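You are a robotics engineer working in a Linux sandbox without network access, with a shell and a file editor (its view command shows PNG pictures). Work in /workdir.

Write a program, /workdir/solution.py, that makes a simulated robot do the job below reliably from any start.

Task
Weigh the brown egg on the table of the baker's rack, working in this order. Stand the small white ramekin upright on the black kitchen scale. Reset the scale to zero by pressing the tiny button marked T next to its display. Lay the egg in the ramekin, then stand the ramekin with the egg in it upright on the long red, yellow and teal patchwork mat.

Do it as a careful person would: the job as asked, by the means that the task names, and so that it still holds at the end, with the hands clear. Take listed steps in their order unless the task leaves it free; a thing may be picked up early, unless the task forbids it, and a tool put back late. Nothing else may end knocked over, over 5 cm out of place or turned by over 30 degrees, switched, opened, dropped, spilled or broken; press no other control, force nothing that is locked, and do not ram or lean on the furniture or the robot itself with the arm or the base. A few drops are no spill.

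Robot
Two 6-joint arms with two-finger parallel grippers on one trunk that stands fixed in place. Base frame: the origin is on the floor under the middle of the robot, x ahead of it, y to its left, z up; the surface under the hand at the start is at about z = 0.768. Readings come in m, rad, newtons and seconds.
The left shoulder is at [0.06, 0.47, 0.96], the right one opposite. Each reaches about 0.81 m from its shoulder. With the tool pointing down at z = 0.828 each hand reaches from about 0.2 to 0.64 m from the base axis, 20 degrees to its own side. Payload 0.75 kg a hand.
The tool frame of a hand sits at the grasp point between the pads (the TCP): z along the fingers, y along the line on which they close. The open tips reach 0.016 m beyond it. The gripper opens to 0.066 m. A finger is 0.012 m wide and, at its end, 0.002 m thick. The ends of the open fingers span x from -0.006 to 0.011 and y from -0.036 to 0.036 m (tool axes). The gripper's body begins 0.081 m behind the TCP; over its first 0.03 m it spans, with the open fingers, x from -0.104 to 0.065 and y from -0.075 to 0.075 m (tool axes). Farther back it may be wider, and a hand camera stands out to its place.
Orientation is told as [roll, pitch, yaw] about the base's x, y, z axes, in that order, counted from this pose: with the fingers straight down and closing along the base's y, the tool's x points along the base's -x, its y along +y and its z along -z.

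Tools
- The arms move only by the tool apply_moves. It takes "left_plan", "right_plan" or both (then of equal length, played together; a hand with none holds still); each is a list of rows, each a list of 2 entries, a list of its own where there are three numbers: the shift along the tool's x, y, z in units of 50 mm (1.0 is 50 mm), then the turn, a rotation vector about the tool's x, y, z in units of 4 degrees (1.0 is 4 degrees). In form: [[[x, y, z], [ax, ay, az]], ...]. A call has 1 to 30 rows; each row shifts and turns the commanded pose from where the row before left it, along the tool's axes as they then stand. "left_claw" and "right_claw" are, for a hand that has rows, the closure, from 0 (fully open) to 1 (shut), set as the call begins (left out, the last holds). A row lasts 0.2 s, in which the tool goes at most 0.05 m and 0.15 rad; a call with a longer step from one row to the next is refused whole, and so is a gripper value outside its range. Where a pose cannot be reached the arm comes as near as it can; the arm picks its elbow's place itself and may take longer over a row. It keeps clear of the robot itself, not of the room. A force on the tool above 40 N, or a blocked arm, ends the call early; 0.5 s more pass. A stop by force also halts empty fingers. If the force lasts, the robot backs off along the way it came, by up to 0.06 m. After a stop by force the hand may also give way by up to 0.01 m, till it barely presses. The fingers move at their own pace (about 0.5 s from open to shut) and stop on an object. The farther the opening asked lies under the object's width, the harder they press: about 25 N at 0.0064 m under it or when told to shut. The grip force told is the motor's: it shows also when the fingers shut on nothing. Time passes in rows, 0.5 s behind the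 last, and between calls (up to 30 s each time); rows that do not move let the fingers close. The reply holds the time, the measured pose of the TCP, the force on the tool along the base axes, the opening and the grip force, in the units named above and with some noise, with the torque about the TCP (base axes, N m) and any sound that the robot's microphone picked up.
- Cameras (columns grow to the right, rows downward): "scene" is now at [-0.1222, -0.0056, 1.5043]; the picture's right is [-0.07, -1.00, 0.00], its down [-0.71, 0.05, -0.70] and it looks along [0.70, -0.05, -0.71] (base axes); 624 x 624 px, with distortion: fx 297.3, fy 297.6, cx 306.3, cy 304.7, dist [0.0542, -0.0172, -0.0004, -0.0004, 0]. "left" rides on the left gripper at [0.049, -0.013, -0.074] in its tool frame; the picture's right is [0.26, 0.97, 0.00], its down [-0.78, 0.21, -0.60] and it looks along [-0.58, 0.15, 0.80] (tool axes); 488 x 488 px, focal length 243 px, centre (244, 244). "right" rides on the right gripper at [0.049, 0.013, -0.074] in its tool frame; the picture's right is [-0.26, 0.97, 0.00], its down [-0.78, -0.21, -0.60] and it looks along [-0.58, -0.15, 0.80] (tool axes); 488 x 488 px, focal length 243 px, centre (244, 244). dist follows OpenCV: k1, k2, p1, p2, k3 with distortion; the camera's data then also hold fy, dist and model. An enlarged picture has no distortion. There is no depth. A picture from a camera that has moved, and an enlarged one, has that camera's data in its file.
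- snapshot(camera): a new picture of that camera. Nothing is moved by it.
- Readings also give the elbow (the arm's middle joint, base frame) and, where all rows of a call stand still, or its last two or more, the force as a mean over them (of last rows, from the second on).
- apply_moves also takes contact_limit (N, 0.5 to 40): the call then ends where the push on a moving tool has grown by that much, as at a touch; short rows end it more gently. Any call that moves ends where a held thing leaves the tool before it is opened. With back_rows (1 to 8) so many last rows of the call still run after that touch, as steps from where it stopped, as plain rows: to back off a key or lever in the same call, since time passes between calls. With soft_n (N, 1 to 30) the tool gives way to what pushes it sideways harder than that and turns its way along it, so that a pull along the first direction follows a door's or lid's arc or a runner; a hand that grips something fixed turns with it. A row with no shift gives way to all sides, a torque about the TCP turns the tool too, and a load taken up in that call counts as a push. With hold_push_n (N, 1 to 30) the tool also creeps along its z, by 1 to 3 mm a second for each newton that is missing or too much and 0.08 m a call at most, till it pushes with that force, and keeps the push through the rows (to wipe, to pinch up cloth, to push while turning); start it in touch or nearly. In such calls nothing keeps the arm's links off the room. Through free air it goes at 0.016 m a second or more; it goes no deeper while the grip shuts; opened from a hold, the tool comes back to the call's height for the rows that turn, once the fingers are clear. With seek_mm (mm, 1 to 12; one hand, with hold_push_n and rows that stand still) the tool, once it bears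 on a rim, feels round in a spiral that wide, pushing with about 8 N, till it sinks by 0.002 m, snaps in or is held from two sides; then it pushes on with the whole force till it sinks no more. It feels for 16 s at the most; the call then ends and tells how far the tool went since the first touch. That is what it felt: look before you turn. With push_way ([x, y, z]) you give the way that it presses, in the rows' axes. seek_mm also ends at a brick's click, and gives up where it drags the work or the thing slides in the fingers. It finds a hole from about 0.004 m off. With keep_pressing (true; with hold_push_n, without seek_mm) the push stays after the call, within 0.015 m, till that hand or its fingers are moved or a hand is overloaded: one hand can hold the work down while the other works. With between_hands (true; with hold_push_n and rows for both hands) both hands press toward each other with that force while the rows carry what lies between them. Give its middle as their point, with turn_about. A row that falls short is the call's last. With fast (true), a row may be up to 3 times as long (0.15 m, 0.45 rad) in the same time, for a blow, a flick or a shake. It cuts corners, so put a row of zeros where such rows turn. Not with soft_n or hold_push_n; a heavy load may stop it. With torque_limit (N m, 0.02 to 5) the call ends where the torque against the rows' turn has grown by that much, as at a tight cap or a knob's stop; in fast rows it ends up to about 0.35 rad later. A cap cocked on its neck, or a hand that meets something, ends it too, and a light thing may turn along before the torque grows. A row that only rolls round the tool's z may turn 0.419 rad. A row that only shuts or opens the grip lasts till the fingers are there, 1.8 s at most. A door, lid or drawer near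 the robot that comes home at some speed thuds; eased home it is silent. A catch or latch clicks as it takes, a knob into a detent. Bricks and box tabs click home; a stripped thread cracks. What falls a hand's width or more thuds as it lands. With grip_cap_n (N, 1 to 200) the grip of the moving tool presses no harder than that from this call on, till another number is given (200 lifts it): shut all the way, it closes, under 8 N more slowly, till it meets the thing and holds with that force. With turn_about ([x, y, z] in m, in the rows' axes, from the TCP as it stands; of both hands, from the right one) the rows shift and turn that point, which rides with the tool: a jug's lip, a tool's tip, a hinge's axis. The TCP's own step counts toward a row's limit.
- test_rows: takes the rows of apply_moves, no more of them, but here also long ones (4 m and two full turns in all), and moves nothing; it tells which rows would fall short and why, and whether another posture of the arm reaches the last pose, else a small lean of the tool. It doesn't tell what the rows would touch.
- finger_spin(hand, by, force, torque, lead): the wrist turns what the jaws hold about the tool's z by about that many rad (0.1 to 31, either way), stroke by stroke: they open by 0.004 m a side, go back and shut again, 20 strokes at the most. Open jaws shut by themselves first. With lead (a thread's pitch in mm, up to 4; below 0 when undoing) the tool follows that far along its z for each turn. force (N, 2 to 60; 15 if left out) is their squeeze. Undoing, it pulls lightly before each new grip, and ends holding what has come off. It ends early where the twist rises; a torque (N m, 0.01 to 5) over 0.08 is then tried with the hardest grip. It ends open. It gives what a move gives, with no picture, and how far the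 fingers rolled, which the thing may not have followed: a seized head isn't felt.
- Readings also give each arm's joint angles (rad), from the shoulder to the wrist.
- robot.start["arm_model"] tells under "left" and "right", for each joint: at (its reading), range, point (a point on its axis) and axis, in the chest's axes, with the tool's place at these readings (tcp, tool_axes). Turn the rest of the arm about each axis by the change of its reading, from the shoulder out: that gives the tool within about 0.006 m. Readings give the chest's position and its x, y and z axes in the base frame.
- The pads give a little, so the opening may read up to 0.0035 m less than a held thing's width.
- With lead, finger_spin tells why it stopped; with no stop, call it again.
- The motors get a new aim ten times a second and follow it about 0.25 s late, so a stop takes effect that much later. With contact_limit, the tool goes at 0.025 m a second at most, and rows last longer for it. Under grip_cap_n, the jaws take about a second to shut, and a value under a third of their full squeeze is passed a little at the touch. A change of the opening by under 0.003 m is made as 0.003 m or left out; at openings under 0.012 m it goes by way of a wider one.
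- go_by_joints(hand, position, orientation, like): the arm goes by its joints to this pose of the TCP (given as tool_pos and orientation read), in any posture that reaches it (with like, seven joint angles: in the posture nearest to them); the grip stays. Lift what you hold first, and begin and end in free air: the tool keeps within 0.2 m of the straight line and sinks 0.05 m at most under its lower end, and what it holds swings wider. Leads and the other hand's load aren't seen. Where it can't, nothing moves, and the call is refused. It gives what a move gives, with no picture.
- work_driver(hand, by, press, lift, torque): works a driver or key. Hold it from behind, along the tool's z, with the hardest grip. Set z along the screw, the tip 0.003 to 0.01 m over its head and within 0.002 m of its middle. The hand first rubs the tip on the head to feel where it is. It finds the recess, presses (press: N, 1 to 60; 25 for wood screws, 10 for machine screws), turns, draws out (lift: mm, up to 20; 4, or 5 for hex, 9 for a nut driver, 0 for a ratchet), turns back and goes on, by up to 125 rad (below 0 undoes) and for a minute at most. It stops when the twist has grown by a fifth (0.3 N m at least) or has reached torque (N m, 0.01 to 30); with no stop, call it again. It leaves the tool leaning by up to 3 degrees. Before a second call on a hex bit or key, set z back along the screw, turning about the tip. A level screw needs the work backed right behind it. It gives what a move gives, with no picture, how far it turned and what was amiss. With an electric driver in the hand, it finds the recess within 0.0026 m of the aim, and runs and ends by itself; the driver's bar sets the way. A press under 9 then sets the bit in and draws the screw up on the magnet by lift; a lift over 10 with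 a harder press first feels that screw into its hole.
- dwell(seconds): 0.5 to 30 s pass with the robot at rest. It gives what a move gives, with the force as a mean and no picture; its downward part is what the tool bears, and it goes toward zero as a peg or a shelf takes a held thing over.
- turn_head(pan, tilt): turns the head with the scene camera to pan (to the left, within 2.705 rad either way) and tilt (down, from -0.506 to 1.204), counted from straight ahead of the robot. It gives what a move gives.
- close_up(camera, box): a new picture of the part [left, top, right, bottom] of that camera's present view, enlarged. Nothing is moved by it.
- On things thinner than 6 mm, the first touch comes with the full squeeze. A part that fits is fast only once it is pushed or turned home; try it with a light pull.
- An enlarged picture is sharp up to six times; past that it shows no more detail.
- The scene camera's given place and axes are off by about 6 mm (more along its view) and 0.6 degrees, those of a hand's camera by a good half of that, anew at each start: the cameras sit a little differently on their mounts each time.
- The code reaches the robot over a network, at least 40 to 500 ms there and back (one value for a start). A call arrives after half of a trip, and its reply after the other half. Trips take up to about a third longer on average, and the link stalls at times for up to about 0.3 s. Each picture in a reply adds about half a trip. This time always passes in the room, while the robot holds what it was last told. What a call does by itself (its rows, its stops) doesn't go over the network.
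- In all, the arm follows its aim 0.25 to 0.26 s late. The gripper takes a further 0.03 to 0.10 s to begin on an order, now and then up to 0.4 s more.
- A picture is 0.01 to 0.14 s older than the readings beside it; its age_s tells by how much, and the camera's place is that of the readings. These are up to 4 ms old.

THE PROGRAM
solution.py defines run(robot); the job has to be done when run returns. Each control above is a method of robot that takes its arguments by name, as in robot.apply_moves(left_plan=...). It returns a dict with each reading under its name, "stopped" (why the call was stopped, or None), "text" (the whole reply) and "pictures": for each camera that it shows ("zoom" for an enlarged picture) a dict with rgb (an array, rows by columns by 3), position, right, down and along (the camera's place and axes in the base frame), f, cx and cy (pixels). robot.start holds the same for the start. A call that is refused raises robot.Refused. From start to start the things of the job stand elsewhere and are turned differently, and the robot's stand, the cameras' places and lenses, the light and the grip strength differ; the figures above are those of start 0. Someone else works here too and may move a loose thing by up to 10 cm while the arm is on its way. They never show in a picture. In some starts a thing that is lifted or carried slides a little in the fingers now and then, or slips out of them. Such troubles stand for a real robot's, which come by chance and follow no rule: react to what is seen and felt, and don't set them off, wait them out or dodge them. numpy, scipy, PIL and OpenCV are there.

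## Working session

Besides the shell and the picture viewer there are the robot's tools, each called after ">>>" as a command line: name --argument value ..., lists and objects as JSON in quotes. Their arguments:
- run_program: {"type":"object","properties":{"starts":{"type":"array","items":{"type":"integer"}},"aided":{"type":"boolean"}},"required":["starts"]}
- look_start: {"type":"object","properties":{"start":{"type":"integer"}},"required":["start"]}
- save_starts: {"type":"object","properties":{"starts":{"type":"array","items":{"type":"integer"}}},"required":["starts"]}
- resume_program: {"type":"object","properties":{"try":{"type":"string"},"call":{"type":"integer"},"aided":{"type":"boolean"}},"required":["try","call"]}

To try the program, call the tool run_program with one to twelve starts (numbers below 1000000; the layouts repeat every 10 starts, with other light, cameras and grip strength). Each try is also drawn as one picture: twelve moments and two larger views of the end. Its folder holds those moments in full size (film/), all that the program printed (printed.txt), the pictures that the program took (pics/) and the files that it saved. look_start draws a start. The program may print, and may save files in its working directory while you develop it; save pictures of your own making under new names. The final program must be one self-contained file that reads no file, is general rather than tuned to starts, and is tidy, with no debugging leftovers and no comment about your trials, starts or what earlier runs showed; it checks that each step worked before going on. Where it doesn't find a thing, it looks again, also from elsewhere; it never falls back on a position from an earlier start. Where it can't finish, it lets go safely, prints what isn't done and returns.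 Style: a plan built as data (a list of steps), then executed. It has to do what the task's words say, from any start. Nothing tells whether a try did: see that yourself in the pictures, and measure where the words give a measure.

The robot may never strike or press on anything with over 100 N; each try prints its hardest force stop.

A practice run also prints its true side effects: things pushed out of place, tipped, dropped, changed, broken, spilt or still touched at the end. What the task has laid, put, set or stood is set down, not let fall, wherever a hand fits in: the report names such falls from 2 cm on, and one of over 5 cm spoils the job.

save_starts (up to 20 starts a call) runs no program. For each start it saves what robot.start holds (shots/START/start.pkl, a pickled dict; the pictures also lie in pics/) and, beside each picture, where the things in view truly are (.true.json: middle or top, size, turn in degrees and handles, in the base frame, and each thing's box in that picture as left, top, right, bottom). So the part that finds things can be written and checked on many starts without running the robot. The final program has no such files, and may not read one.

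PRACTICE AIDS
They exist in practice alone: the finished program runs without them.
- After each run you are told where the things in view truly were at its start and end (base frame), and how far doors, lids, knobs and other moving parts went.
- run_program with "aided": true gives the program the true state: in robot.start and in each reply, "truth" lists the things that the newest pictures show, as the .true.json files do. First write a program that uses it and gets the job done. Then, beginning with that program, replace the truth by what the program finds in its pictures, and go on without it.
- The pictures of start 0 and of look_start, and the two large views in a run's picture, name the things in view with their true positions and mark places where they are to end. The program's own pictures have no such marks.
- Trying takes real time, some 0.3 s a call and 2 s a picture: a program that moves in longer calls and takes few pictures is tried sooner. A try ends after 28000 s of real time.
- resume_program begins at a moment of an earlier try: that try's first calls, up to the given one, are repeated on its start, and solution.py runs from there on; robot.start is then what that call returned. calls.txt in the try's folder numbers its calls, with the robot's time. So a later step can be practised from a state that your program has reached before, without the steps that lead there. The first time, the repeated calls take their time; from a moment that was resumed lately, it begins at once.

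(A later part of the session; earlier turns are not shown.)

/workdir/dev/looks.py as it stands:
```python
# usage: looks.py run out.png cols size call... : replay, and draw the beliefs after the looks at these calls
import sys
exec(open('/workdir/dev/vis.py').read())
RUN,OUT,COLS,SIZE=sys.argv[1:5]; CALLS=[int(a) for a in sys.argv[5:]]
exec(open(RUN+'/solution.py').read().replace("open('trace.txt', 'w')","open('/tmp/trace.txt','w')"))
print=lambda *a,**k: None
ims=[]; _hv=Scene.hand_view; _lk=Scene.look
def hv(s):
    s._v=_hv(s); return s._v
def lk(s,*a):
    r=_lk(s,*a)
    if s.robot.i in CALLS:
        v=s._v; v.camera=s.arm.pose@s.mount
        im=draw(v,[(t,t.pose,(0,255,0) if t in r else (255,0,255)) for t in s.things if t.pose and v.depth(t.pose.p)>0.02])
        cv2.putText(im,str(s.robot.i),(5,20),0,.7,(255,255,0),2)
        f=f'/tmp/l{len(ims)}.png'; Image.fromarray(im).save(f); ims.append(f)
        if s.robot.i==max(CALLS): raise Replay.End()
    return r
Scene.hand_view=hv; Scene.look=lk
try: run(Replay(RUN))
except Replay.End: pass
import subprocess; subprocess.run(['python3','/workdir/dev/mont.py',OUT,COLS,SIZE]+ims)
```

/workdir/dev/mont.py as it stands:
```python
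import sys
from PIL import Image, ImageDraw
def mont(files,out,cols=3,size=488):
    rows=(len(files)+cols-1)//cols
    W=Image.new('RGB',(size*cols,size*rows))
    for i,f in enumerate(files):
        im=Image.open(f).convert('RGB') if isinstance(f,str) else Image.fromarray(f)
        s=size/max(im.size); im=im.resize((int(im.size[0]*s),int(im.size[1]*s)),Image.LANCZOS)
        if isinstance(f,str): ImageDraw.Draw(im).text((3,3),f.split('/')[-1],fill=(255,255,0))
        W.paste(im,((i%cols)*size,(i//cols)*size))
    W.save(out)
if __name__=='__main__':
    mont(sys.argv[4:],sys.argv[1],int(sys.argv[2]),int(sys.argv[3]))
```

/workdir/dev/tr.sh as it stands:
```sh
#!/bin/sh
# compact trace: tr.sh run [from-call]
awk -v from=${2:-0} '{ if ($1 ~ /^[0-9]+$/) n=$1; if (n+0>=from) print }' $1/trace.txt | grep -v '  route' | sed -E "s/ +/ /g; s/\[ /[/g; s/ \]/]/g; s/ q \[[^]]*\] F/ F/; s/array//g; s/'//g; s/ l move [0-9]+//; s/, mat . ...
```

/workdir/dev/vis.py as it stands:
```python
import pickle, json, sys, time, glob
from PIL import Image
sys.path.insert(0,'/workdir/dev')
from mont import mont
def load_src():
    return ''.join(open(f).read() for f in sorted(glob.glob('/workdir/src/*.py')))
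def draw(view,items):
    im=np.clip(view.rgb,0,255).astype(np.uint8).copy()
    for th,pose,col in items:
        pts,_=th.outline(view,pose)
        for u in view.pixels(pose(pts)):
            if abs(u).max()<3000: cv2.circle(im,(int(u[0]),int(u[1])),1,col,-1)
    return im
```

>>> run_program --starts '[100,101,102,103,104,105,106,107,108,109,118,119]'

```text
start 100: the program ran to its end; ended at 194 s after 93 calls; force stops 0; side effects: none; picture: runs/035_start100/film.png
truly, at the start (base frame, m): ramekin middle [0.506, 0.101, 0.787], turned -1.0 degrees; kitchen scale pan top [0.538, 0.26, 0.788], turned -90.0 degrees; kitchen scale tare button middle [0.434, 0.205, 0.789], slid to -0.0 (shut 0.0, open 0.002); hen egg middle [0.595, 0.117, 0.791], turned -16.0 degrees; quilted table mat middle [0.481, -0.182, 0.773], its own corners [[0.553, -0.424, 0.773], [0.551, 0.053, 0.773], [0.413, 0.058, 0.773], [0.414, -0.419, 0.773]], 100% lying open; bread box door middle [0.614, -0.165, 0.882], turned to -0.0 degrees (shut 0.0, open 92.0); kitchen scale middle [0.52, 0.26, 0.779], turned -90.0 degrees; blue canning jar middle [0.665, -0.2, 1.181], turned 90.0 degrees
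truly, at the end (base frame, m): ramekin middle [0.484, -0.014, 0.793], turned 39.0 degrees; kitchen scale pan top [0.538, 0.26, 0.788], turned -90.0 degrees; kitchen scale tare button middle [0.434, 0.205, 0.789], slid to -0.0 (shut 0.0, open 0.002); hen egg middle [0.485, -0.013, 0.806], turned -14.0 degrees; quilted table mat middle [0.481, -0.182, 0.773], its own corners [[0.553, -0.424, 0.773], [0.551, 0.053, 0.773], [0.413, 0.058, 0.773], [0.414, -0.419, 0.773]], 100% lying open; kitchen scale middle [0.52, 0.26, 0.779], turned -90.0 degrees
truly, parts that move: kitchen scale tare button slides from 0 (shut) to 2 (open) mm: -0 at the start, -0 to 2 on the way, -0 at the end; bread box door turns from 0 (shut) to 92 (open) degrees: -0 at the start, -0 to -0 on the way, -0 at the end; microwave start button slides from 0 (shut) to 2 (open) mm: -0 at the start, -0 to -0 on the way, -0 at the end; microwave stop button slides from 0 (shut) to 2 (open) mm: -0 at the start, -0 to -0 on the way, -0 at the end
Next: stand the ramekin on the scale
Next: reset the scale to zero
Next: lay the egg in the ramekin
Next: stand the ramekin with the egg on the mat
All steps are done.

start 101: the program ran to its end; ended at 196 s after 99 calls; force stops 0; side effects: none; picture: runs/035_start101/film.png
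truly, at the start (base frame, m): ramekin middle [0.36, 0.022, 0.787], turned 90.0 degrees; kitchen scale pan top [0.488, 0.16, 0.788], turned -90.0 degrees; kitchen scale tare button middle [0.384, 0.105, 0.789], slid to -0.0 (shut 0.0, open 0.002); hen egg middle [0.486, -0.009, 0.791], turned -14.0 degrees; quilted table mat middle [0.431, -0.283, 0.773], its own corners [[0.502, -0.524, 0.773], [0.501, -0.048, 0.773], [0.363, -0.042, 0.773], [0.364, -0.519, 0.773]], 100% lying open; bread box door middle [0.564, -0.265, 0.882], turned to -0.0 degrees (shut 0.0, open 92.0); kitchen scale middle [0.47, 0.16, 0.779], turned -90.0 degrees; blue canning jar middle [0.615, -0.3, 1.181], turned 90.0 degrees; bread box middle [0.689, -0.265, 0.884], turned -90.0 degrees
truly, at the end (base frame, m): ramekin middle [0.431, -0.109, 0.793], turned 123.0 degrees; kitchen scale pan top [0.488, 0.16, 0.788], turned -90.0 degrees; kitchen scale tare button middle [0.384, 0.105, 0.789], slid to -0.0 (shut 0.0, open 0.002); hen egg middle [0.432, -0.11, 0.806], turned -16.0 degrees; quilted table mat middle [0.431, -0.283, 0.773], its own corners [[0.502, -0.524, 0.773], [0.501, -0.048, 0.773], [0.363, -0.042, 0.773], [0.364, -0.519, 0.773]], 100% lying open; kitchen scale middle [0.47, 0.16, 0.779], turned -90.0 degrees; bread box door middle [0.564, -0.265, 0.882], turned to -0.0 degrees (shut 0.0, open 92.0); microwave stop button middle [0.501, 0.611, 1.068], slid to -0.0 (shut 0.0, open 0.002); microwave start button middle [0.539, 0.583, 1.068], slid to -0.0 (shut 0.0, open 0.002); microwave timer dial middle [0.513, 0.586, 1.15], turned to 0.0 degrees (shut 0.0, open 270.0); blue canning jar middle [0.615, -0.3, 1.181], turned 90.0 degrees
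truly, parts that move: kitchen scale tare button slides from 0 (shut) to 2 (open) mm: -0 at the start, -0 to 2 on the way, -0 at the end; bread box door turns from 0 (shut) to 92 (open) degrees: -0 at the start, -0 to -0 on the way, -0 at the end; microwave start button slides from 0 (shut) to 2 (open) mm: -0 at the start, -0 to -0 on the way, -0 at the end; microwave stop button slides from 0 (shut) to 2 (open) mm: -0 at the start, -0 to -0 on the way, -0 at the end; microwave timer dial turns from 0 (shut) to 270 (open) degrees: 0 at the start, 0 to 0 on the way, 0 at the end
Next: stand the ramekin on the scale
Next: reset the scale to zero
Next: lay the egg in the ramekin
Next: stand the ramekin with the egg on the mat
All steps are done.

start 102: the program ran to its end; ended at 184 s after 97 calls; force stops 0; side effects: none; picture: runs/035_start102/film.png
truly, at the start (base frame, m): ramekin middle [0.357, 0.011, 0.787], turned -163.0 degrees; kitchen scale pan top [0.488, 0.16, 0.788], turned -90.0 degrees; kitchen scale tare button middle [0.384, 0.105, 0.789], slid to -0.0 (shut 0.0, open 0.002); hen egg middle [0.494, 0.013, 0.791], turned -23.0 degrees; quilted table mat middle [0.431, -0.283, 0.773], its own corners [[0.502, -0.524, 0.773], [0.501, -0.048, 0.773], [0.363, -0.042, 0.773], [0.364, -0.519, 0.773]], 100% lying open; kitchen scale middle [0.47, 0.16, 0.779], turned -90.0 degrees; bread box door middle [0.564, -0.265, 0.882], turned to -0.0 degrees (shut 0.0, open 92.0); blue canning jar middle [0.615, -0.3, 1.181], turned 90.0 degrees
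truly, at the end (base frame, m): ramekin middle [0.437, -0.111, 0.793], turned 129.0 degrees; kitchen scale pan top [0.488, 0.16, 0.788], turned -90.0 degrees; kitchen scale tare button middle [0.384, 0.105, 0.789], slid to -0.0 (shut 0.0, open 0.002); hen egg middle [0.439, -0.113, 0.806], turned -104.0 degrees; quilted table mat middle [0.431, -0.283, 0.773], its own corners [[0.502, -0.524, 0.773], [0.501, -0.048, 0.773], [0.363, -0.042, 0.773], [0.364, -0.519, 0.773]], 100% lying open; kitchen scale middle [0.47, 0.16, 0.779], turned -90.0 degrees; bread box door middle [0.564, -0.265, 0.882], turned to -0.0 degrees (shut 0.0, open 92.0); microwave stop button middle [0.501, 0.611, 1.068], slid to -0.0 (shut 0.0, open 0.002); microwave start button middle [0.539, 0.583, 1.068], slid to -0.0 (shut 0.0, open 0.002); microwave timer dial middle [0.513, 0.586, 1.15], turned to 0.0 degrees (shut 0.0, open 270.0); blue canning jar middle [0.615, -0.3, 1.181], turned 90.0 degrees; microwave door middle [0.334, 0.747, 1.152], turned to 0.0 degrees (shut 0.0, open 100.0)
truly, parts that move: kitchen scale tare button slides from 0 (shut) to 2 (open) mm: -0 at the start, -0 to 2 on the way, -0 at the end; bread box door turns from 0 (shut) to 92 (open) degrees: -0 at the start, -0 to -0 on the way, -0 at the end; microwave stop button slides from 0 (shut) to 2 (open) mm: -0 at the start, -0 to -0 on the way, -0 at the end; microwave start button slides from 0 (shut) to 2 (open) mm: -0 at the start, -0 to -0 on the way, -0 at the end; microwave timer dial turns from 0 (shut) to 270 (open) degrees: 0 at the start, 0 to 0 on the way, 0 at the end; microwave door turns from 0 (shut) to 100 (open) degrees: 0 at the start, 0 to 0 on the way, 0 at the end
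Next: stand the ramekin on the scale
Next: reset the scale to zero
Next: lay the egg in the ramekin
Next: stand the ramekin with the egg on the mat
All steps are done.

start 103: the program ran to its end; ended at 189 s after 93 calls; force stops 0; side effects: none; picture: runs/035_start103/film.png
truly, at the start (base frame, m): ramekin middle [0.408, 0.065, 0.787], turned 20.0 degrees; kitchen scale pan top [0.488, 0.21, 0.788], turned -90.0 degrees; kitchen scale tare button middle [0.384, 0.155, 0.789], slid to -0.0 (shut 0.0, open 0.002); hen egg middle [0.568, 0.052, 0.791], turned -59.0 degrees; quilted table mat middle [0.431, -0.233, 0.773], its own corners [[0.502, -0.474, 0.773], [0.501, 0.002, 0.773], [0.363, 0.008, 0.773], [0.364, -0.469, 0.773]], 100% lying open; bread box door middle [0.564, -0.215, 0.882], turned to -0.0 degrees (shut 0.0, open 92.0); kitchen scale middle [0.47, 0.21, 0.779], turned -90.0 degrees; blue canning jar middle [0.615, -0.25, 1.181], turned 90.0 degrees; bread box middle [0.689, -0.215, 0.884], turned -90.0 degrees; mug middle [0.752, 0.235, 1.172], turned -165.0 degrees
truly, at the end (base frame, m): ramekin middle [0.424, -0.061, 0.793], turned 13.0 degrees; kitchen scale pan top [0.488, 0.21, 0.788], turned -90.0 degrees; kitchen scale tare button middle [0.384, 0.155, 0.789], slid to -0.0 (shut 0.0, open 0.002); hen egg middle [0.424, -0.062, 0.807], turned -26.0 degrees; quilted table mat middle [0.431, -0.233, 0.773], its own corners [[0.502, -0.474, 0.773], [0.501, 0.002, 0.773], [0.363, 0.008, 0.773], [0.364, -0.469, 0.773]], 100% lying open; kitchen scale middle [0.47, 0.21, 0.779], turned -90.0 degrees; bread box door middle [0.564, -0.215, 0.882], turned to -0.0 degrees (shut 0.0, open 92.0); microwave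 stop button middle [0.501, 0.661, 1.068], slid to -0.0 (shut 0.0, open 0.002); microwave start button middle [0.539, 0.633, 1.068], slid to -0.0 (shut 0.0, open 0.002); blue canning jar middle [0.615, -0.25, 1.181], turned 90.0 degrees; microwave timer dial middle [0.513, 0.636, 1.15], turned to 0.0 degrees (shut 0.0, open 270.0)
truly, parts that move: kitchen scale tare button slides from 0 (shut) to 2 (open) mm: -0 at the start, -0 to 2 on the way, -0 at the end; bread box door turns from 0 (shut) to 92 (open) degrees: -0 at the start, -0 to -0 on the way, -0 at the end; microwave stop button slides from 0 (shut) to 2 (open) mm: -0 at the start, -0 to -0 on the way, -0 at the end; microwave start button slides from 0 (shut) to 2 (open) mm: -0 at the start, -0 to -0 on the way, -0 at the end; microwave timer dial turns from 0 (shut) to 270 (open) degrees: 0 at the start, 0 to 0 on the way, 0 at the end
Next: stand the ramekin on the scale
Next: reset the scale to zero
Next: lay the egg in the ramekin
Next: stand the ramekin with the egg on the mat
All steps are done.

start 104: the program ran to its end; ended at 201 s after 103 calls; force stops 0; side effects: none; picture: runs/035_start104/film.png
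truly, at the start (base frame, m): ramekin middle [0.471, 0.06, 0.787], turned 23.0 degrees; kitchen scale pan top [0.538, 0.21, 0.788], turned -90.0 degrees; kitchen scale tare button middle [0.434, 0.155, 0.789], slid to -0.0 (shut 0.0, open 0.002); hen egg middle [0.601, 0.046, 0.791], turned -169.0 degrees; quilted table mat middle [0.481, -0.232, 0.773], its own corners [[0.553, -0.474, 0.773], [0.551, 0.003, 0.773], [0.413, 0.008, 0.773], [0.414, -0.469, 0.773]], 100% lying open; bread box door middle [0.614, -0.215, 0.882], turned to -0.0 degrees (shut 0.0, open 92.0); kitchen scale middle [0.52, 0.21, 0.779], turned -90.0 degrees; blue canning jar middle [0.665, -0.25, 1.181], turned 90.0 degrees
truly, at the end (base frame, m): ramekin middle [0.485, -0.06, 0.793], turned -45.0 degrees; kitchen scale pan top [0.538, 0.211, 0.788], turned -90.0 degrees; hen egg middle [0.487, -0.058, 0.808], turned 96.0 degrees; quilted table mat middle [0.481, -0.232, 0.773], its own corners [[0.553, -0.474, 0.773], [0.551, 0.003, 0.773], [0.413, 0.008, 0.773], [0.414, -0.469, 0.773]], 100% lying open; kitchen scale middle [0.52, 0.211, 0.779], turned -90.0 degrees; bread box door middle [0.614, -0.215, 0.882], turned to -0.0 degrees (shut 0.0, open 92.0)
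truly, parts that move: kitchen scale tare button slides from 0 (shut) to 2 (open) mm: -0 at the start, -0 to 2 on the way, -0 at the end; bread box door turns from 0 (shut) to 92 (open) degrees: -0 at the start, -0 to -0 on the way, -0 at the end
Next: stand the ramekin on the scale
Next: reset the scale to zero
Next: lay the egg in the ramekin
Trouble: the egg isn't where it was
Next: lay the egg in the ramekin
Next: stand the ramekin with the egg on the mat
All steps are done.

start 105: the program ran to its end; ended at 202 s after 103 calls; force stops 0; side effects: none; picture: runs/035_start105/film.png
truly, at the start (base frame, m): ramekin middle [0.358, 0.011, 0.787], turned -65.0 degrees; kitchen scale pan top [0.438, 0.16, 0.788], turned -90.0 degrees; kitchen scale tare button middle [0.334, 0.105, 0.789], slid to -0.0 (shut 0.0, open 0.002); hen egg middle [0.6, 0.011, 0.791], turned -33.0 degrees; quilted table mat middle [0.381, -0.282, 0.773], its own corners [[0.453, -0.524, 0.773], [0.451, -0.047, 0.773], [0.313, -0.042, 0.773], [0.314, -0.519, 0.773]], 100% lying open; kitchen scale middle [0.42, 0.16, 0.779], turned -90.0 degrees; bread box door middle [0.514, -0.265, 0.882], turned to -0.0 degrees (shut 0.0, open 92.0); blue canning jar middle [0.565, -0.3, 1.181], turned 90.0 degrees; bread box middle [0.639, -0.265, 0.884], turned -90.0 degrees; mug middle [0.702, -0.145, 1.172], turned 165.0 degrees; mug middle [0.702, 0.185, 1.172], turned -165.0 degrees; mug middle [0.701, 0.02, 1.172], turned -180.0 degrees
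truly, at the end (base frame, m): ramekin middle [0.386, -0.114, 0.793], turned -144.0 degrees; kitchen scale pan top [0.438, 0.16, 0.788], turned -90.0 degrees; kitchen scale tare button middle [0.334, 0.105, 0.789], slid to -0.0 (shut 0.0, open 0.002); hen egg middle [0.388, -0.115, 0.806], turned -108.0 degrees; quilted table mat middle [0.381, -0.282, 0.773], its own corners [[0.453, -0.524, 0.773], [0.451, -0.047, 0.773], [0.313, -0.042, 0.773], [0.314, -0.519, 0.773]], 100% lying open; kitchen scale middle [0.42, 0.16, 0.779], turned -90.0 degrees; bread box door middle [0.514, -0.265, 0.882], turned to -0.0 degrees (shut 0.0, open 92.0); microwave stop button middle [0.451, 0.611, 1.068], slid to -0.0 (shut 0.0, open 0.002); microwave start button middle [0.489, 0.583, 1.068], slid to -0.0 (shut 0.0, open 0.002); microwave timer dial middle [0.462, 0.586, 1.15], turned to 0.0 degrees (shut 0.0, open 270.0); blue canning jar middle [0.565, -0.3, 1.181], turned 90.0 degrees; microwave door middle [0.283, 0.747, 1.152], turned to 0.0 degrees (shut 0.0, open 100.0); air fryer timer dial middle [0.328, 0.732, 0.815], turned to 0.0 degrees (shut 0.0, open 240.0)
truly, parts that move: kitchen scale tare button slides from 0 (shut) to 2 (open) mm: -0 at the start, -0 to 2 on the way, -0 at the end; bread box door turns from 0 (shut) to 92 (open) degrees: -0 at the start, -0 to -0 on the way, -0 at the end; microwave stop button slides from 0 (shut) to 2 (open) mm: -0 at the start, -0 to -0 on the way, -0 at the end; microwave start button slides from 0 (shut) to 2 (open) mm: -0 at the start, -0 to -0 on the way, -0 at the end; microwave timer dial turns from 0 (shut) to 270 (open) degrees: 0 at the start, 0 to 0 on the way, 0 at the end; air fryer timer dial turns from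 0 (shut) to 240 (open) degrees: 0 at the start, 0 to 0 on the way, 0 at the end; microwave door turns from 0 (shut) to 100 (open) degrees: 0 at the start, 0 to 0 on the way, 0 at the end
Next: stand the ramekin on the scale
Next: reset the scale to zero
Next: lay the egg in the ramekin
Next: stand the ramekin with the egg on the mat
All steps are done.

start 106: the program ran to its end; ended at 211 s after 110 calls; force stops 0; side effects: none; picture: runs/035_start106/film.png
truly, at the start (base frame, m): ramekin middle [0.38, 0.01, 0.787], turned 90.0 degrees; kitchen scale pan top [0.488, 0.16, 0.788], turned -90.0 degrees; kitchen scale tare button middle [0.384, 0.105, 0.789], slid to -0.0 (shut 0.0, open 0.002); hen egg middle [0.653, 0.009, 0.791], turned -153.0 degrees; quilted table mat middle [0.431, -0.282, 0.773], its own corners [[0.503, -0.524, 0.773], [0.501, -0.047, 0.773], [0.363, -0.042, 0.773], [0.364, -0.519, 0.773]], 100% lying open; kitchen scale middle [0.47, 0.16, 0.779], turned -90.0 degrees; bread box door middle [0.564, -0.265, 0.882], turned to -0.0 degrees (shut 0.0, open 92.0); blue canning jar middle [0.615, -0.3, 1.181], turned 90.0 degrees; mug middle [0.752, -0.145, 1.172], turned 165.0 degrees
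truly, at the end (base frame, m): ramekin middle [0.426, -0.111, 0.793], turned 127.0 degrees; kitchen scale pan top [0.488, 0.16, 0.788], turned -90.0 degrees; kitchen scale tare button middle [0.384, 0.105, 0.789], slid to -0.0 (shut 0.0, open 0.002); hen egg middle [0.422, -0.112, 0.809], turned 148.0 degrees; quilted table mat middle [0.431, -0.282, 0.773], its own corners [[0.503, -0.524, 0.773], [0.501, -0.047, 0.773], [0.363, -0.042, 0.773], [0.364, -0.519, 0.773]], 100% lying open; kitchen scale middle [0.47, 0.16, 0.779], turned -90.0 degrees; bread box door middle [0.564, -0.265, 0.882], turned to -0.0 degrees (shut 0.0, open 92.0); microwave stop button middle [0.501, 0.611, 1.068], slid to -0.0 (shut 0.0, open 0.002); microwave start button middle [0.539, 0.583, 1.068], slid to -0.0 (shut 0.0, open 0.002); microwave timer dial middle [0.512, 0.586, 1.15], turned to 0.0 degrees (shut 0.0, open 270.0); blue canning jar middle [0.615, -0.3, 1.181], turned 90.0 degrees
truly, parts that move: kitchen scale tare button slides from 0 (shut) to 2 (open) mm: -0 at the start, -0 to 2 on the way, -0 at the end; bread box door turns from 0 (shut) to 92 (open) degrees: -0 at the start, -0 to -0 on the way, -0 at the end; microwave stop button slides from 0 (shut) to 2 (open) mm: -0 at the start, -0 to -0 on the way, -0 at the end; microwave start button slides from 0 (shut) to 2 (open) mm: -0 at the start, -0 to -0 on the way, -0 at the end; microwave timer dial turns from 0 (shut) to 270 (open) degrees: 0 at the start, 0 to 0 on the way, 0 at the end
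Next: stand the ramekin on the scale
Next: reset the scale to zero
Next: lay the egg in the ramekin
Next: stand the ramekin with the egg on the mat
All steps are done.

start 107: the program ran to its end; ended at 169 s after 92 calls; force stops 0; side effects: none; picture: runs/035_start107/film.png
truly, at the start (base frame, m): ramekin middle [0.363, 0.118, 0.787], turned -2.0 degrees; kitchen scale pan top [0.488, 0.26, 0.788], turned -90.0 degrees; kitchen scale tare button middle [0.384, 0.205, 0.789], slid to -0.0 (shut 0.0, open 0.002); hen egg middle [0.463, 0.119, 0.791], turned -36.0 degrees; quilted table mat middle [0.431, -0.183, 0.773], its own corners [[0.502, -0.424, 0.773], [0.501, 0.052, 0.773], [0.363, 0.058, 0.773], [0.364, -0.419, 0.773]], 100% lying open; kitchen scale middle [0.47, 0.26, 0.779], turned -90.0 degrees; bread box door middle [0.564, -0.165, 0.882], turned to -0.0 degrees (shut 0.0, open 92.0); blue canning jar middle [0.615, -0.2, 1.181], turned 90.0 degrees; mug middle [0.752, 0.285, 1.172], turned -165.0 degrees; mug middle [0.751, 0.12, 1.172], turned 180.0 degrees
truly, at the end (base frame, m): ramekin middle [0.418, -0.018, 0.793], turned -17.0 degrees; kitchen scale pan top [0.488, 0.26, 0.788], turned -90.0 degrees; kitchen scale tare button middle [0.384, 0.205, 0.789], slid to -0.0 (shut 0.0, open 0.002); hen egg middle [0.422, -0.019, 0.809], turned -62.0 degrees; quilted table mat middle [0.431, -0.183, 0.773], its own corners [[0.502, -0.424, 0.773], [0.501, 0.052, 0.773], [0.363, 0.058, 0.773], [0.364, -0.419, 0.773]], 100% lying open; kitchen scale middle [0.47, 0.26, 0.779], turned -90.0 degrees; bread box door middle [0.564, -0.165, 0.882], turned to -0.0 degrees (shut 0.0, open 92.0)
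truly, parts that move: kitchen scale tare button slides from 0 (shut) to 2 (open) mm: -0 at the start, -0 to 2 on the way, -0 at the end; bread box door turns from 0 (shut) to 92 (open) degrees: -0 at the start, -0 to -0 on the way, -0 at the end
Next: stand the ramekin on the scale
Next: reset the scale to zero
Next: lay the egg in the ramekin
Next: stand the ramekin with the egg on the mat
All steps are done.

start 108: the program ran to its end; ended at 187 s after 95 calls; force stops 0; side effects: none; picture: runs/035_start108/film.png
truly, at the start (base frame, m): ramekin middle [0.461, 0.071, 0.787], turned 180.0 degrees; kitchen scale pan top [0.538, 0.21, 0.788], turned -90.0 degrees; kitchen scale tare button middle [0.434, 0.155, 0.789], slid to -0.0 (shut 0.0, open 0.002); hen egg middle [0.622, 0.076, 0.791], turned 8.0 degrees; quilted table mat middle [0.481, -0.233, 0.773], its own corners [[0.552, -0.474, 0.773], [0.551, 0.002, 0.773], [0.413, 0.008, 0.773], [0.414, -0.469, 0.773]], 100% lying open; kitchen scale middle [0.52, 0.21, 0.779], turned -90.0 degrees; bread box door middle [0.614, -0.215, 0.882], turned to -0.0 degrees (shut 0.0, open 92.0); blue canning jar middle [0.665, -0.25, 1.181], turned 90.0 degrees
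truly, at the end (base frame, m): ramekin middle [0.481, -0.057, 0.793], turned -150.0 degrees; kitchen scale pan top [0.538, 0.21, 0.788], turned -90.0 degrees; kitchen scale tare button middle [0.434, 0.155, 0.789], slid to -0.0 (shut 0.0, open 0.002); hen egg middle [0.482, -0.06, 0.807], turned 4.0 degrees; quilted table mat middle [0.481, -0.233, 0.773], its own corners [[0.552, -0.474, 0.773], [0.551, 0.002, 0.773], [0.413, 0.008, 0.773], [0.414, -0.469, 0.773]], 100% lying open; kitchen scale middle [0.52, 0.21, 0.779], turned -90.0 degrees; bread box door middle [0.614, -0.215, 0.882], turned to -0.0 degrees (shut 0.0, open 92.0); microwave stop button middle [0.551, 0.661, 1.068], slid to -0.0 (shut 0.0, open 0.002); microwave start button middle [0.589, 0.633, 1.068], slid to -0.0 (shut 0.0, open 0.002)
truly, parts that move: kitchen scale tare button slides from 0 (shut) to 2 (open) mm: -0 at the start, -0 to 2 on the way, -0 at the end; bread box door turns from 0 (shut) to 92 (open) degrees: -0 at the start, -0 to -0 on the way, -0 at the end; microwave stop button slides from 0 (shut) to 2 (open) mm: -0 at the start, -0 to -0 on the way, -0 at the end; microwave start button slides from 0 (shut) to 2 (open) mm: -0 at the start, -0 to -0 on the way, -0 at the end
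Next: stand the ramekin on the scale
Next: reset the scale to zero
Next: lay the egg in the ramekin
Next: stand the ramekin with the egg on the mat
All steps are done.

start 109: the program ran to its end; ended at 273 s after 131 calls; force stops 0; side effects: none; picture: runs/035_start109/film.png
truly, at the start (base frame, m): ramekin middle [0.413, 0.073, 0.787], turned 7.0 degrees; kitchen scale pan top [0.538, 0.21, 0.788], turned -90.0 degrees; kitchen scale tare button middle [0.434, 0.155, 0.789], slid to -0.0 (shut 0.0, open 0.002); hen egg middle [0.69, 0.09, 0.791], turned -98.0 degrees; quilted table mat middle [0.481, -0.233, 0.773], its own corners [[0.552, -0.474, 0.773], [0.551, 0.002, 0.773], [0.413, 0.008, 0.773], [0.414, -0.469, 0.773]], 100% lying open; bread box door middle [0.614, -0.215, 0.882], turned to -0.0 degrees (shut 0.0, open 92.0); kitchen scale middle [0.52, 0.21, 0.779], turned -90.0 degrees; blue canning jar middle [0.665, -0.25, 1.181], turned 90.0 degrees
truly, at the end (base frame, m): ramekin middle [0.473, -0.061, 0.793], turned 64.0 degrees; kitchen scale pan top [0.538, 0.21, 0.788], turned -90.0 degrees; kitchen scale tare button middle [0.434, 0.155, 0.789], slid to -0.0 (shut 0.0, open 0.002); hen egg middle [0.474, -0.06, 0.806], turned -2.0 degrees; quilted table mat middle [0.481, -0.233, 0.773], its own corners [[0.552, -0.474, 0.773], [0.551, 0.002, 0.773], [0.413, 0.008, 0.773], [0.414, -0.469, 0.773]], 100% lying open; kitchen scale middle [0.52, 0.21, 0.779], turned -90.0 degrees; bread box door middle [0.614, -0.215, 0.882], turned to -0.0 degrees (shut 0.0, open 92.0)
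truly, parts that move: kitchen scale tare button slides from 0 (shut) to 2 (open) mm: -0 at the start, -0 to 2 on the way, -0 at the end; bread box door turns from 0 (shut) to 92 (open) degrees: -0 at the start, -0 to -0 on the way, -0 at the end; microwave start button slides from 0 (shut) to 2 (open) mm: -0 at the start, -0 to -0 on the way, -0 at the end; microwave stop button slides from 0 (shut) to 2 (open) mm: -0 at the start, -0 to -0 on the way, -0 at the end
Next: stand the ramekin on the scale
Trouble: the fingers have too little of the rim
Next: stand the ramekin on the scale
Next: reset the scale to zero
Next: lay the egg in the ramekin
Next: stand the ramekin with the egg on the mat
All steps are done.

start 118: the program ran to its end; ended at 228 s after 98 calls; force stops 0; side effects: none; picture: runs/035_start118/film.png
truly, at the start (base frame, m): ramekin middle [0.461, 0.071, 0.787], turned 180.0 degrees; kitchen scale pan top [0.538, 0.21, 0.788], turned -90.0 degrees; kitchen scale tare button middle [0.434, 0.155, 0.789], slid to -0.0 (shut 0.0, open 0.002); hen egg middle [0.622, 0.076, 0.791], turned 8.0 degrees; quilted table mat middle [0.481, -0.233, 0.773], its own corners [[0.552, -0.474, 0.773], [0.551, 0.002, 0.773], [0.413, 0.008, 0.773], [0.414, -0.469, 0.773]], 100% lying open; kitchen scale middle [0.52, 0.21, 0.779], turned -90.0 degrees; mug middle [0.802, 0.235, 1.172], turned -165.0 degrees; bread box door middle [0.614, -0.215, 0.882], turned to -0.0 degrees (shut 0.0, open 92.0); blue canning jar middle [0.665, -0.25, 1.181], turned 90.0 degrees
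truly, at the end (base frame, m): ramekin middle [0.475, -0.069, 0.793], turned -148.0 degrees; kitchen scale pan top [0.538, 0.213, 0.788], turned -91.0 degrees; kitchen scale tare button middle [0.433, 0.16, 0.789], slid to -0.0 (shut 0.0, open 0.002); hen egg middle [0.476, -0.07, 0.806], turned 16.0 degrees; quilted table mat middle [0.481, -0.233, 0.773], its own corners [[0.552, -0.474, 0.773], [0.551, 0.002, 0.773], [0.413, 0.008, 0.773], [0.414, -0.469, 0.773]], 100% lying open; kitchen scale middle [0.52, 0.213, 0.779], turned -91.0 degrees; bread box door middle [0.614, -0.215, 0.882], turned to -0.0 degrees (shut 0.0, open 92.0)
truly, parts that move: kitchen scale tare button slides from 0 (shut) to 2 (open) mm: -0 at the start, -0 to 2 on the way, -0 at the end; bread box door turns from 0 (shut) to 92 (open) degrees: -0 at the start, -0 to -0 on the way, -0 at the end; microwave stop button slides from 0 (shut) to 2 (open) mm: -0 at the start, -0 to -0 on the way, -0 at the end; microwave start button slides from 0 (shut) to 2 (open) mm: -0 at the start, -0 to -0 on the way, -0 at the end
Next: stand the ramekin on the scale
Next: reset the scale to zero
Next: lay the egg in the ramekin
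Next: stand the ramekin with the egg on the mat
All steps are done.

start 119: the program ran to its end; ended at 222 s after 116 calls; force stops 0; side effects: none; picture: runs/035_start119/film.png
truly, at the start (base frame, m): ramekin middle [0.413, 0.073, 0.787], turned 7.0 degrees; kitchen scale pan top [0.538, 0.21, 0.788], turned -90.0 degrees; kitchen scale tare button middle [0.434, 0.155, 0.789], slid to -0.0 (shut 0.0, open 0.002); hen egg middle [0.69, 0.09, 0.791], turned -98.0 degrees; quilted table mat middle [0.481, -0.233, 0.773], its own corners [[0.552, -0.474, 0.773], [0.551, 0.002, 0.773], [0.413, 0.008, 0.773], [0.414, -0.469, 0.773]], 100% lying open; bread box door middle [0.614, -0.215, 0.882], turned to -0.0 degrees (shut 0.0, open 92.0); kitchen scale middle [0.52, 0.21, 0.779], turned -90.0 degrees; blue canning jar middle [0.665, -0.25, 1.181], turned 90.0 degrees
truly, at the end (base frame, m): ramekin middle [0.481, -0.063, 0.793], turned 53.0 degrees; kitchen scale pan top [0.538, 0.21, 0.788], turned -90.0 degrees; kitchen scale tare button middle [0.434, 0.155, 0.789], slid to -0.0 (shut 0.0, open 0.002); hen egg middle [0.482, -0.062, 0.806], turned -6.0 degrees; quilted table mat middle [0.481, -0.233, 0.773], its own corners [[0.552, -0.474, 0.773], [0.551, 0.002, 0.773], [0.413, 0.008, 0.773], [0.414, -0.469, 0.773]], 100% lying open; kitchen scale middle [0.52, 0.21, 0.779], turned -90.0 degrees; microwave stop button middle [0.551, 0.661, 1.068], slid to -0.0 (shut 0.0, open 0.002); microwave start button middle [0.589, 0.633, 1.068], slid to -0.0 (shut 0.0, open 0.002); bread box door middle [0.614, -0.215, 0.882], turned to -0.0 degrees (shut 0.0, open 92.0); microwave timer dial middle [0.563, 0.636, 1.15],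 turned to 0.0 degrees (shut 0.0, open 270.0)
truly, parts that move: kitchen scale tare button slides from 0 (shut) to 2 (open) mm: -0 at the start, -0 to 2 on the way, -0 at the end; bread box door turns from 0 (shut) to 92 (open) degrees: -0 at the start, -0 to -0 on the way, -0 at the end; microwave stop button slides from 0 (shut) to 2 (open) mm: -0 at the start, -0 to -0 on the way, -0 at the end; microwave start button slides from 0 (shut) to 2 (open) mm: -0 at the start, -0 to -0 on the way, -0 at the end; microwave timer dial turns from 0 (shut) to 270 (open) degrees: 0 at the start, 0 to 0 on the way, 0 at the end
Next: stand the ramekin on the scale
Trouble: the ramekin isn't where it was
Next: stand the ramekin on the scale
Next: reset the scale to zero
Next: lay the egg in the ramekin
Next: stand the ramekin with the egg on the mat
All steps are done.
```

```bash
cd /workdir; grep -E "hangs\?|rejected|calibrate False|filled True" runs/035_*/trace.txt | sed -E 's/runs.035_start//; s/.trace.txt//; s/ +/ /g; s/filled True/F/' | cut -c1-60 | tr '\n' ';'; echo; for n in 104 109 119; do echo == $n; dev/tr.sh runs/035_start$n 0 170 | grep -v choose | grep -B5 -A7 "## Trouble" | grep -E "look|survey|grip|##|rej"; done; echo; for r in runs/035_*; do echo -n "${r##*start} "; grep look $r/trace.txt | grep "np.float64" | grep "\['ramekin" | sed -E 's/.*np.float64\(([-0-9.]+)\).*/\1/' | tr '\n' ' '; grep "grip 200 0.0[01][0-9]" $r/trace.txt | awk '{printf "w%s ", $4}'; echo; done
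```

```text
100: F 0.343;100:87 hangs? False [0.34, 0.82] 311;100: F 0.316;101: rejected ramekin 3.2 [ 2.1 -0.1 -0.2];101: F 0.348;101:93 hangs? False [0.2, 0.95] 252;101: F 0.323;102: F 0.323;102:91 hangs? False [0.45, 0.92] 272;102: F 0.322;103: rejected ramekin 3.2 [ 3.2 0.3 -0.5];103: F 0.353;103:87 hangs? False [0.23, 0.98] 210;103: F 0.314;104: F 0.362;104:97 hangs? False [0.19, 0.73] 202;104: F 0.372;105: rejected ramekin 3.2 [ 2.6 -0.2 0.1];105: F 0.367;105:97 hangs? False [0.47, 0.96] 281;105: F 0.35;106: F 0.345;106:104 hangs? False [0.05, 0.97] 179;106: F 0.331;107: F 0.342;107:87 hangs? False [0.06, 0.99] 271;107: F 0.346;108: F 0.331;108:89 hangs? False [0.12, 0.94] 211;108: F 0.303;109: rejected egg 3.2 [ 4. 0.5 -0.8];109: F 0.324;109:125 hangs? False [0.16, 0.96] 222;109: F 0.284;118: rejected ramekin 3.2 [3.1 0.8 0. ];118: F 0.358;118:92 hangs? False [0.15, 0.83] 223;118: F 0.327;119: F 0.363;119:110 hangs? False [-0.12, 0.96] 334;119: F 0.322;
== 104
## Next: lay the egg in the ramekin
45 look 0.1s [egg [597.3 50.9 790.9] y17 t2] e [-0.1 -0. 0.2 0.8 1.1 0.1] [-3.6 1.9 -0.8] 
47 look 0.2s [] e [-0.1 -0. 0.2 0.8 1.1 0.1] [-3.6 1.9 -0.8] 
## Trouble: the egg isnt where it was
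52 survey 2.1s [scale [428.5 215.1 788.] y-0 t0, ramekin [536.4 216. 788.] y27 t0, egg [594.6 50.8 791.2] y-165 t0
## Next: lay the egg in the ramekin
55 look 0.2s [egg [594.4 50.8 791.2] y-165 t3] e [-0.1 0. 0.2 1.1 1.3 0.3] [-3.2 1.8 -1.] 
== 109
17 grip 200 0.0089 33.1
19 look 0.3s [ramekin [422.9 76.4 770.3] y0 t1] e [0.1 0.2 0.1 2.9 0.3 0.5] [9.6 -2.6 -1.7] (([15.5, 28.9, 46.7]), np.float64(32.7))
## Trouble: the fingers have too little of the rim
20 grip 200 0.0063 33.1
== 119
10 survey 3.4s [scale [423.5 189.9 788.] y-0 t0, ramekin [402. 54.2 770.] y-0 t0, egg [674.3 67.1 791.2] y-86 t0
## Next: stand the ramekin on the scale
12 look 0.2s [] e [0. 0. 0. 0. 0. 0.] [0. 0. 0.] 
## Trouble: the ramekin isnt where it was
17 survey 1.2s [scale [423.5 189.9 788.] y-0 t0, ramekin [461.7 52. 770.] y-0 t0, egg [674.3 67.1 791.2] y-86 t0
## Next: stand the ramekin on the scale
19 look 0.2s [ramekin [462.5 54.3 770.] y-0 t0] e [-0.3 0.3 0.1 1.9 -0.2 1.1] [-9.5 -16.8 -1.6] 

100 19.5 19.4 29.7 29.5 w0.0081 w0.007 
101 18.4 19.4 28.2 28.4 w0.0062 w0.0078 
102 20.0 19.7 25.4 25.3 w0.0072 w0.0065 
103 19.2 19.3 29.6 29.7 w0.0077 w0.0094 
104 17.1 29.4 25.5 25.6 w0.0088 w0.0063 
105 17.8 18.6 25.6 25.5 w0.0092 w0.0064 
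106 18.7 19.5 26.5 26.8 w0.0064 w0.0093 
107 19.3 20.6 27.9 28.3 w0.0097 w0.0096 
108 19.8 19.7 26.4 31.3 w0.0092 w0.0064 
109 32.7 16.9 16.6 28.7 28.8 w0.0089 w0.0063 w0.0099 w0.0095 
118 19.7 24.1 27.8 28.1 w0.0093 w0.0064 
119 20.2 20.0 30.5 30.9 w0.0088 w0.0098 
```

```bash
cd /workdir; dev/tr.sh runs/035_start118 10 190 | grep -v choose | sed -E 's/ e \[[^]]*\] \[[^]]*\]//' | head -28;  dev/tr.sh runs/035_start104 17 190 | grep -v choose | sed -E 's/ e \[[^]]*\] \[[^]]*\]//' | head -13; python3 dev/looks.py runs/035_start104 m0.png 4 400 22 45 47 57
```

```text
10 survey 3.0s [scale [438.4 211.2 788.] y-0 t0, ramekin [464.8 71.3 770.] y-0 t0, egg [625.1 76.3 791.2] y8 t0
## Next: stand the ramekin on the scale
11 [431.4 63.2 876.3] miss [0. -0.3 0.9] F [7.0, -9.3, 0.6] w 0.0659
12 look 0.3s [ramekin [463.8 71.2 770.] y-0 t0] 
13 [438.1 52. 835.1] miss [-0.2 -0.7 1.5] F [9.8, -11.3, -0.5] w 0.032
14 look 0.1s [ramekin [463.7 71.4 770.] y-0 t0] 
15 [438. 52.3 827.1] miss [0.6 -0.1 1.3] F [1.4, -0.3, -1.8] w 0.032
16 [438. 52.3 803.1] miss [0.1 0.7 2.] F [5.9, -5.3, 0.2] w 0.032
17 grip 200 0.0093 30.7
18 [437.6 52.8 819.2] miss [0.2 0.8 1.4] F [-5.0, 7.4, -2.7] w 0.0093
19 look 0.1s [ramekin [462.6 71.3 785.4] y-0 t1] (([7.9, 30.4, 34.5]), np.float64(19.7))
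20 [530.4 184.1 837.8] miss [-0.1 1.7 -0.3] F [-7.8, 4.2, -3.9] w 0.0075
21 check scale [438.4 211.2 788.] y-0 t0
22 look 0.1s [ramekin [541.1 212.1 797.6] y27 t1] (([10.4, 29.4, 38.8]), np.float64(24.1))
23 [532.6 183.8 836.2] miss [-0.5 -0. 0.7] F [-7.4, 4.7, -3.5] w 0.0075
24 [532.6 183.8 824.2] miss [0.7 -0.5 3.] F [-4.7, 2.2, -2.0] w 0.0074
25 [533.3 183.3 827.2] miss [0. 0.2 1.4] F [2.2, -0.8, -0.6] w 0.0274
26 [533.3 183.3 857.2] miss [-0.1 0.3 1.] F [-4.7, 2.2, -2.9] w 0.0274
27 [250. 330. 990.] miss [-0. -0.4 0.3] F [-2.8, 3.3, -0.7] w 0.0274
 filled False 0.046
30 survey 3.4s [scale [438.6 216.3 788.] y-1 t0, ramekin [546.4 209. 788.] y26 t0, egg [625.1 76.3 791.2] y8 t0
## Next: reset the scale to zero
31 [438.8 160. 882.] miss [-0.6 0.5 1.4] F [-9.3, 7.6, -2.4] w 0.0659
32 look 0.2s [scale [439.2 215.9 788.] y-1 t0, ramekin [545.8 208.3 788.] y26 t0, egg [621.7 78. 791.8] y11 t7] 
33 [439.4 159.6 827.] miss [-1.3 -0.3 1.6] F [1.0, -1.1, -1.5] w 0.0499
34 look 0.2s [scale [439.3 215.9 788.] y-1 t0, egg [621.6 78.1 791.9] y13 t9] 
35 grip 200 0.0 22.8
36 [439.5 159.6 813.] miss [0.3 -2. -0.7] F [6.3, -5.2, -0.8] w 0.0
17 grip 200 0.0088 33.6
18 [439.2 46.5 816.6] miss [-0.6 1.2 -1.1] F [-6.9, 7.9, -3.8] w 0.0088
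19 look 0.1s [ramekin [464.4 65.4 784.9] y-0 t5] (([7.1, 30.1, 29.9]), np.float64(17.1))
20 [519.7 190.9 835.] miss [0.6 -0.6 -0.] F [-3.6, 1.8, -2.4] w 0.0063
21 check scale [428.2 215.5 788.] y-0 t0
22 look 0.1s [ramekin [535.3 213.9 788.9] y27 t1] (([8.1, 30.9, 42.6]), np.float64(29.4))
23 [517.3 191.9 841.3] miss [0.2 0.2 -2.] F [0.9, -1.6, -1.1] w 0.0063
24 [517.3 191.9 829.3] miss [2. -1.3 4.1] F [1.5, -1.0, 1.0] w 0.0066
25 [519.3 190.6 833.5] miss [-0.4 0.9 -0.7] F [-5.6, 2.7, -2.7] w 0.0266
26 [519.3 190.6 863.5] miss [-0.2 0.8 -1.] F [3.3, -0.8, -2.1] w 0.0266
27 [250. 330. 990.] miss [0.4 0.3 -1.1] F [-6.3, 3.2, -4.4] w 0.0266
 filled False 0.033
30 survey 0.8s [scale [428.2 215.5 788.] y-0 t0, ramekin [536.4 216. 788.] y27 t0, egg [594.6 50.8 791.2] y-165 t0Traceback (most recent call last):
  File "/workdir/dev/looks.py", line 20, in <module>
    try: run(Replay(RUN))
         ~~~^^^^^^^^^^^^^
  File "<string>", line 1730, in run
  File "<string>", line 1642, in run
  File "<string>", line 1462, in take_ramekin
  File "<string>", line 1326, in close_in
  File "<string>", line 1314, in see
  File "/workdir/dev/looks.py", line 11, in lk
    r=_lk(s,*a)
  File "<string>", line 1677, in g
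  File "<string>", line 1086, in look
  File "/workdir/dev/looks.py", line 9, in hv
    s._v=_hv(s); return s._v
         ~~~^^^
  File "<string>", line 1701, in _hand_view
  File "<string>", line 1701, in _hand_view
  File "<string>", line 1701, in _hand_view
  [Previous line repeated 987 more times]
RecursionError: maximum recursion depth exceeded
```

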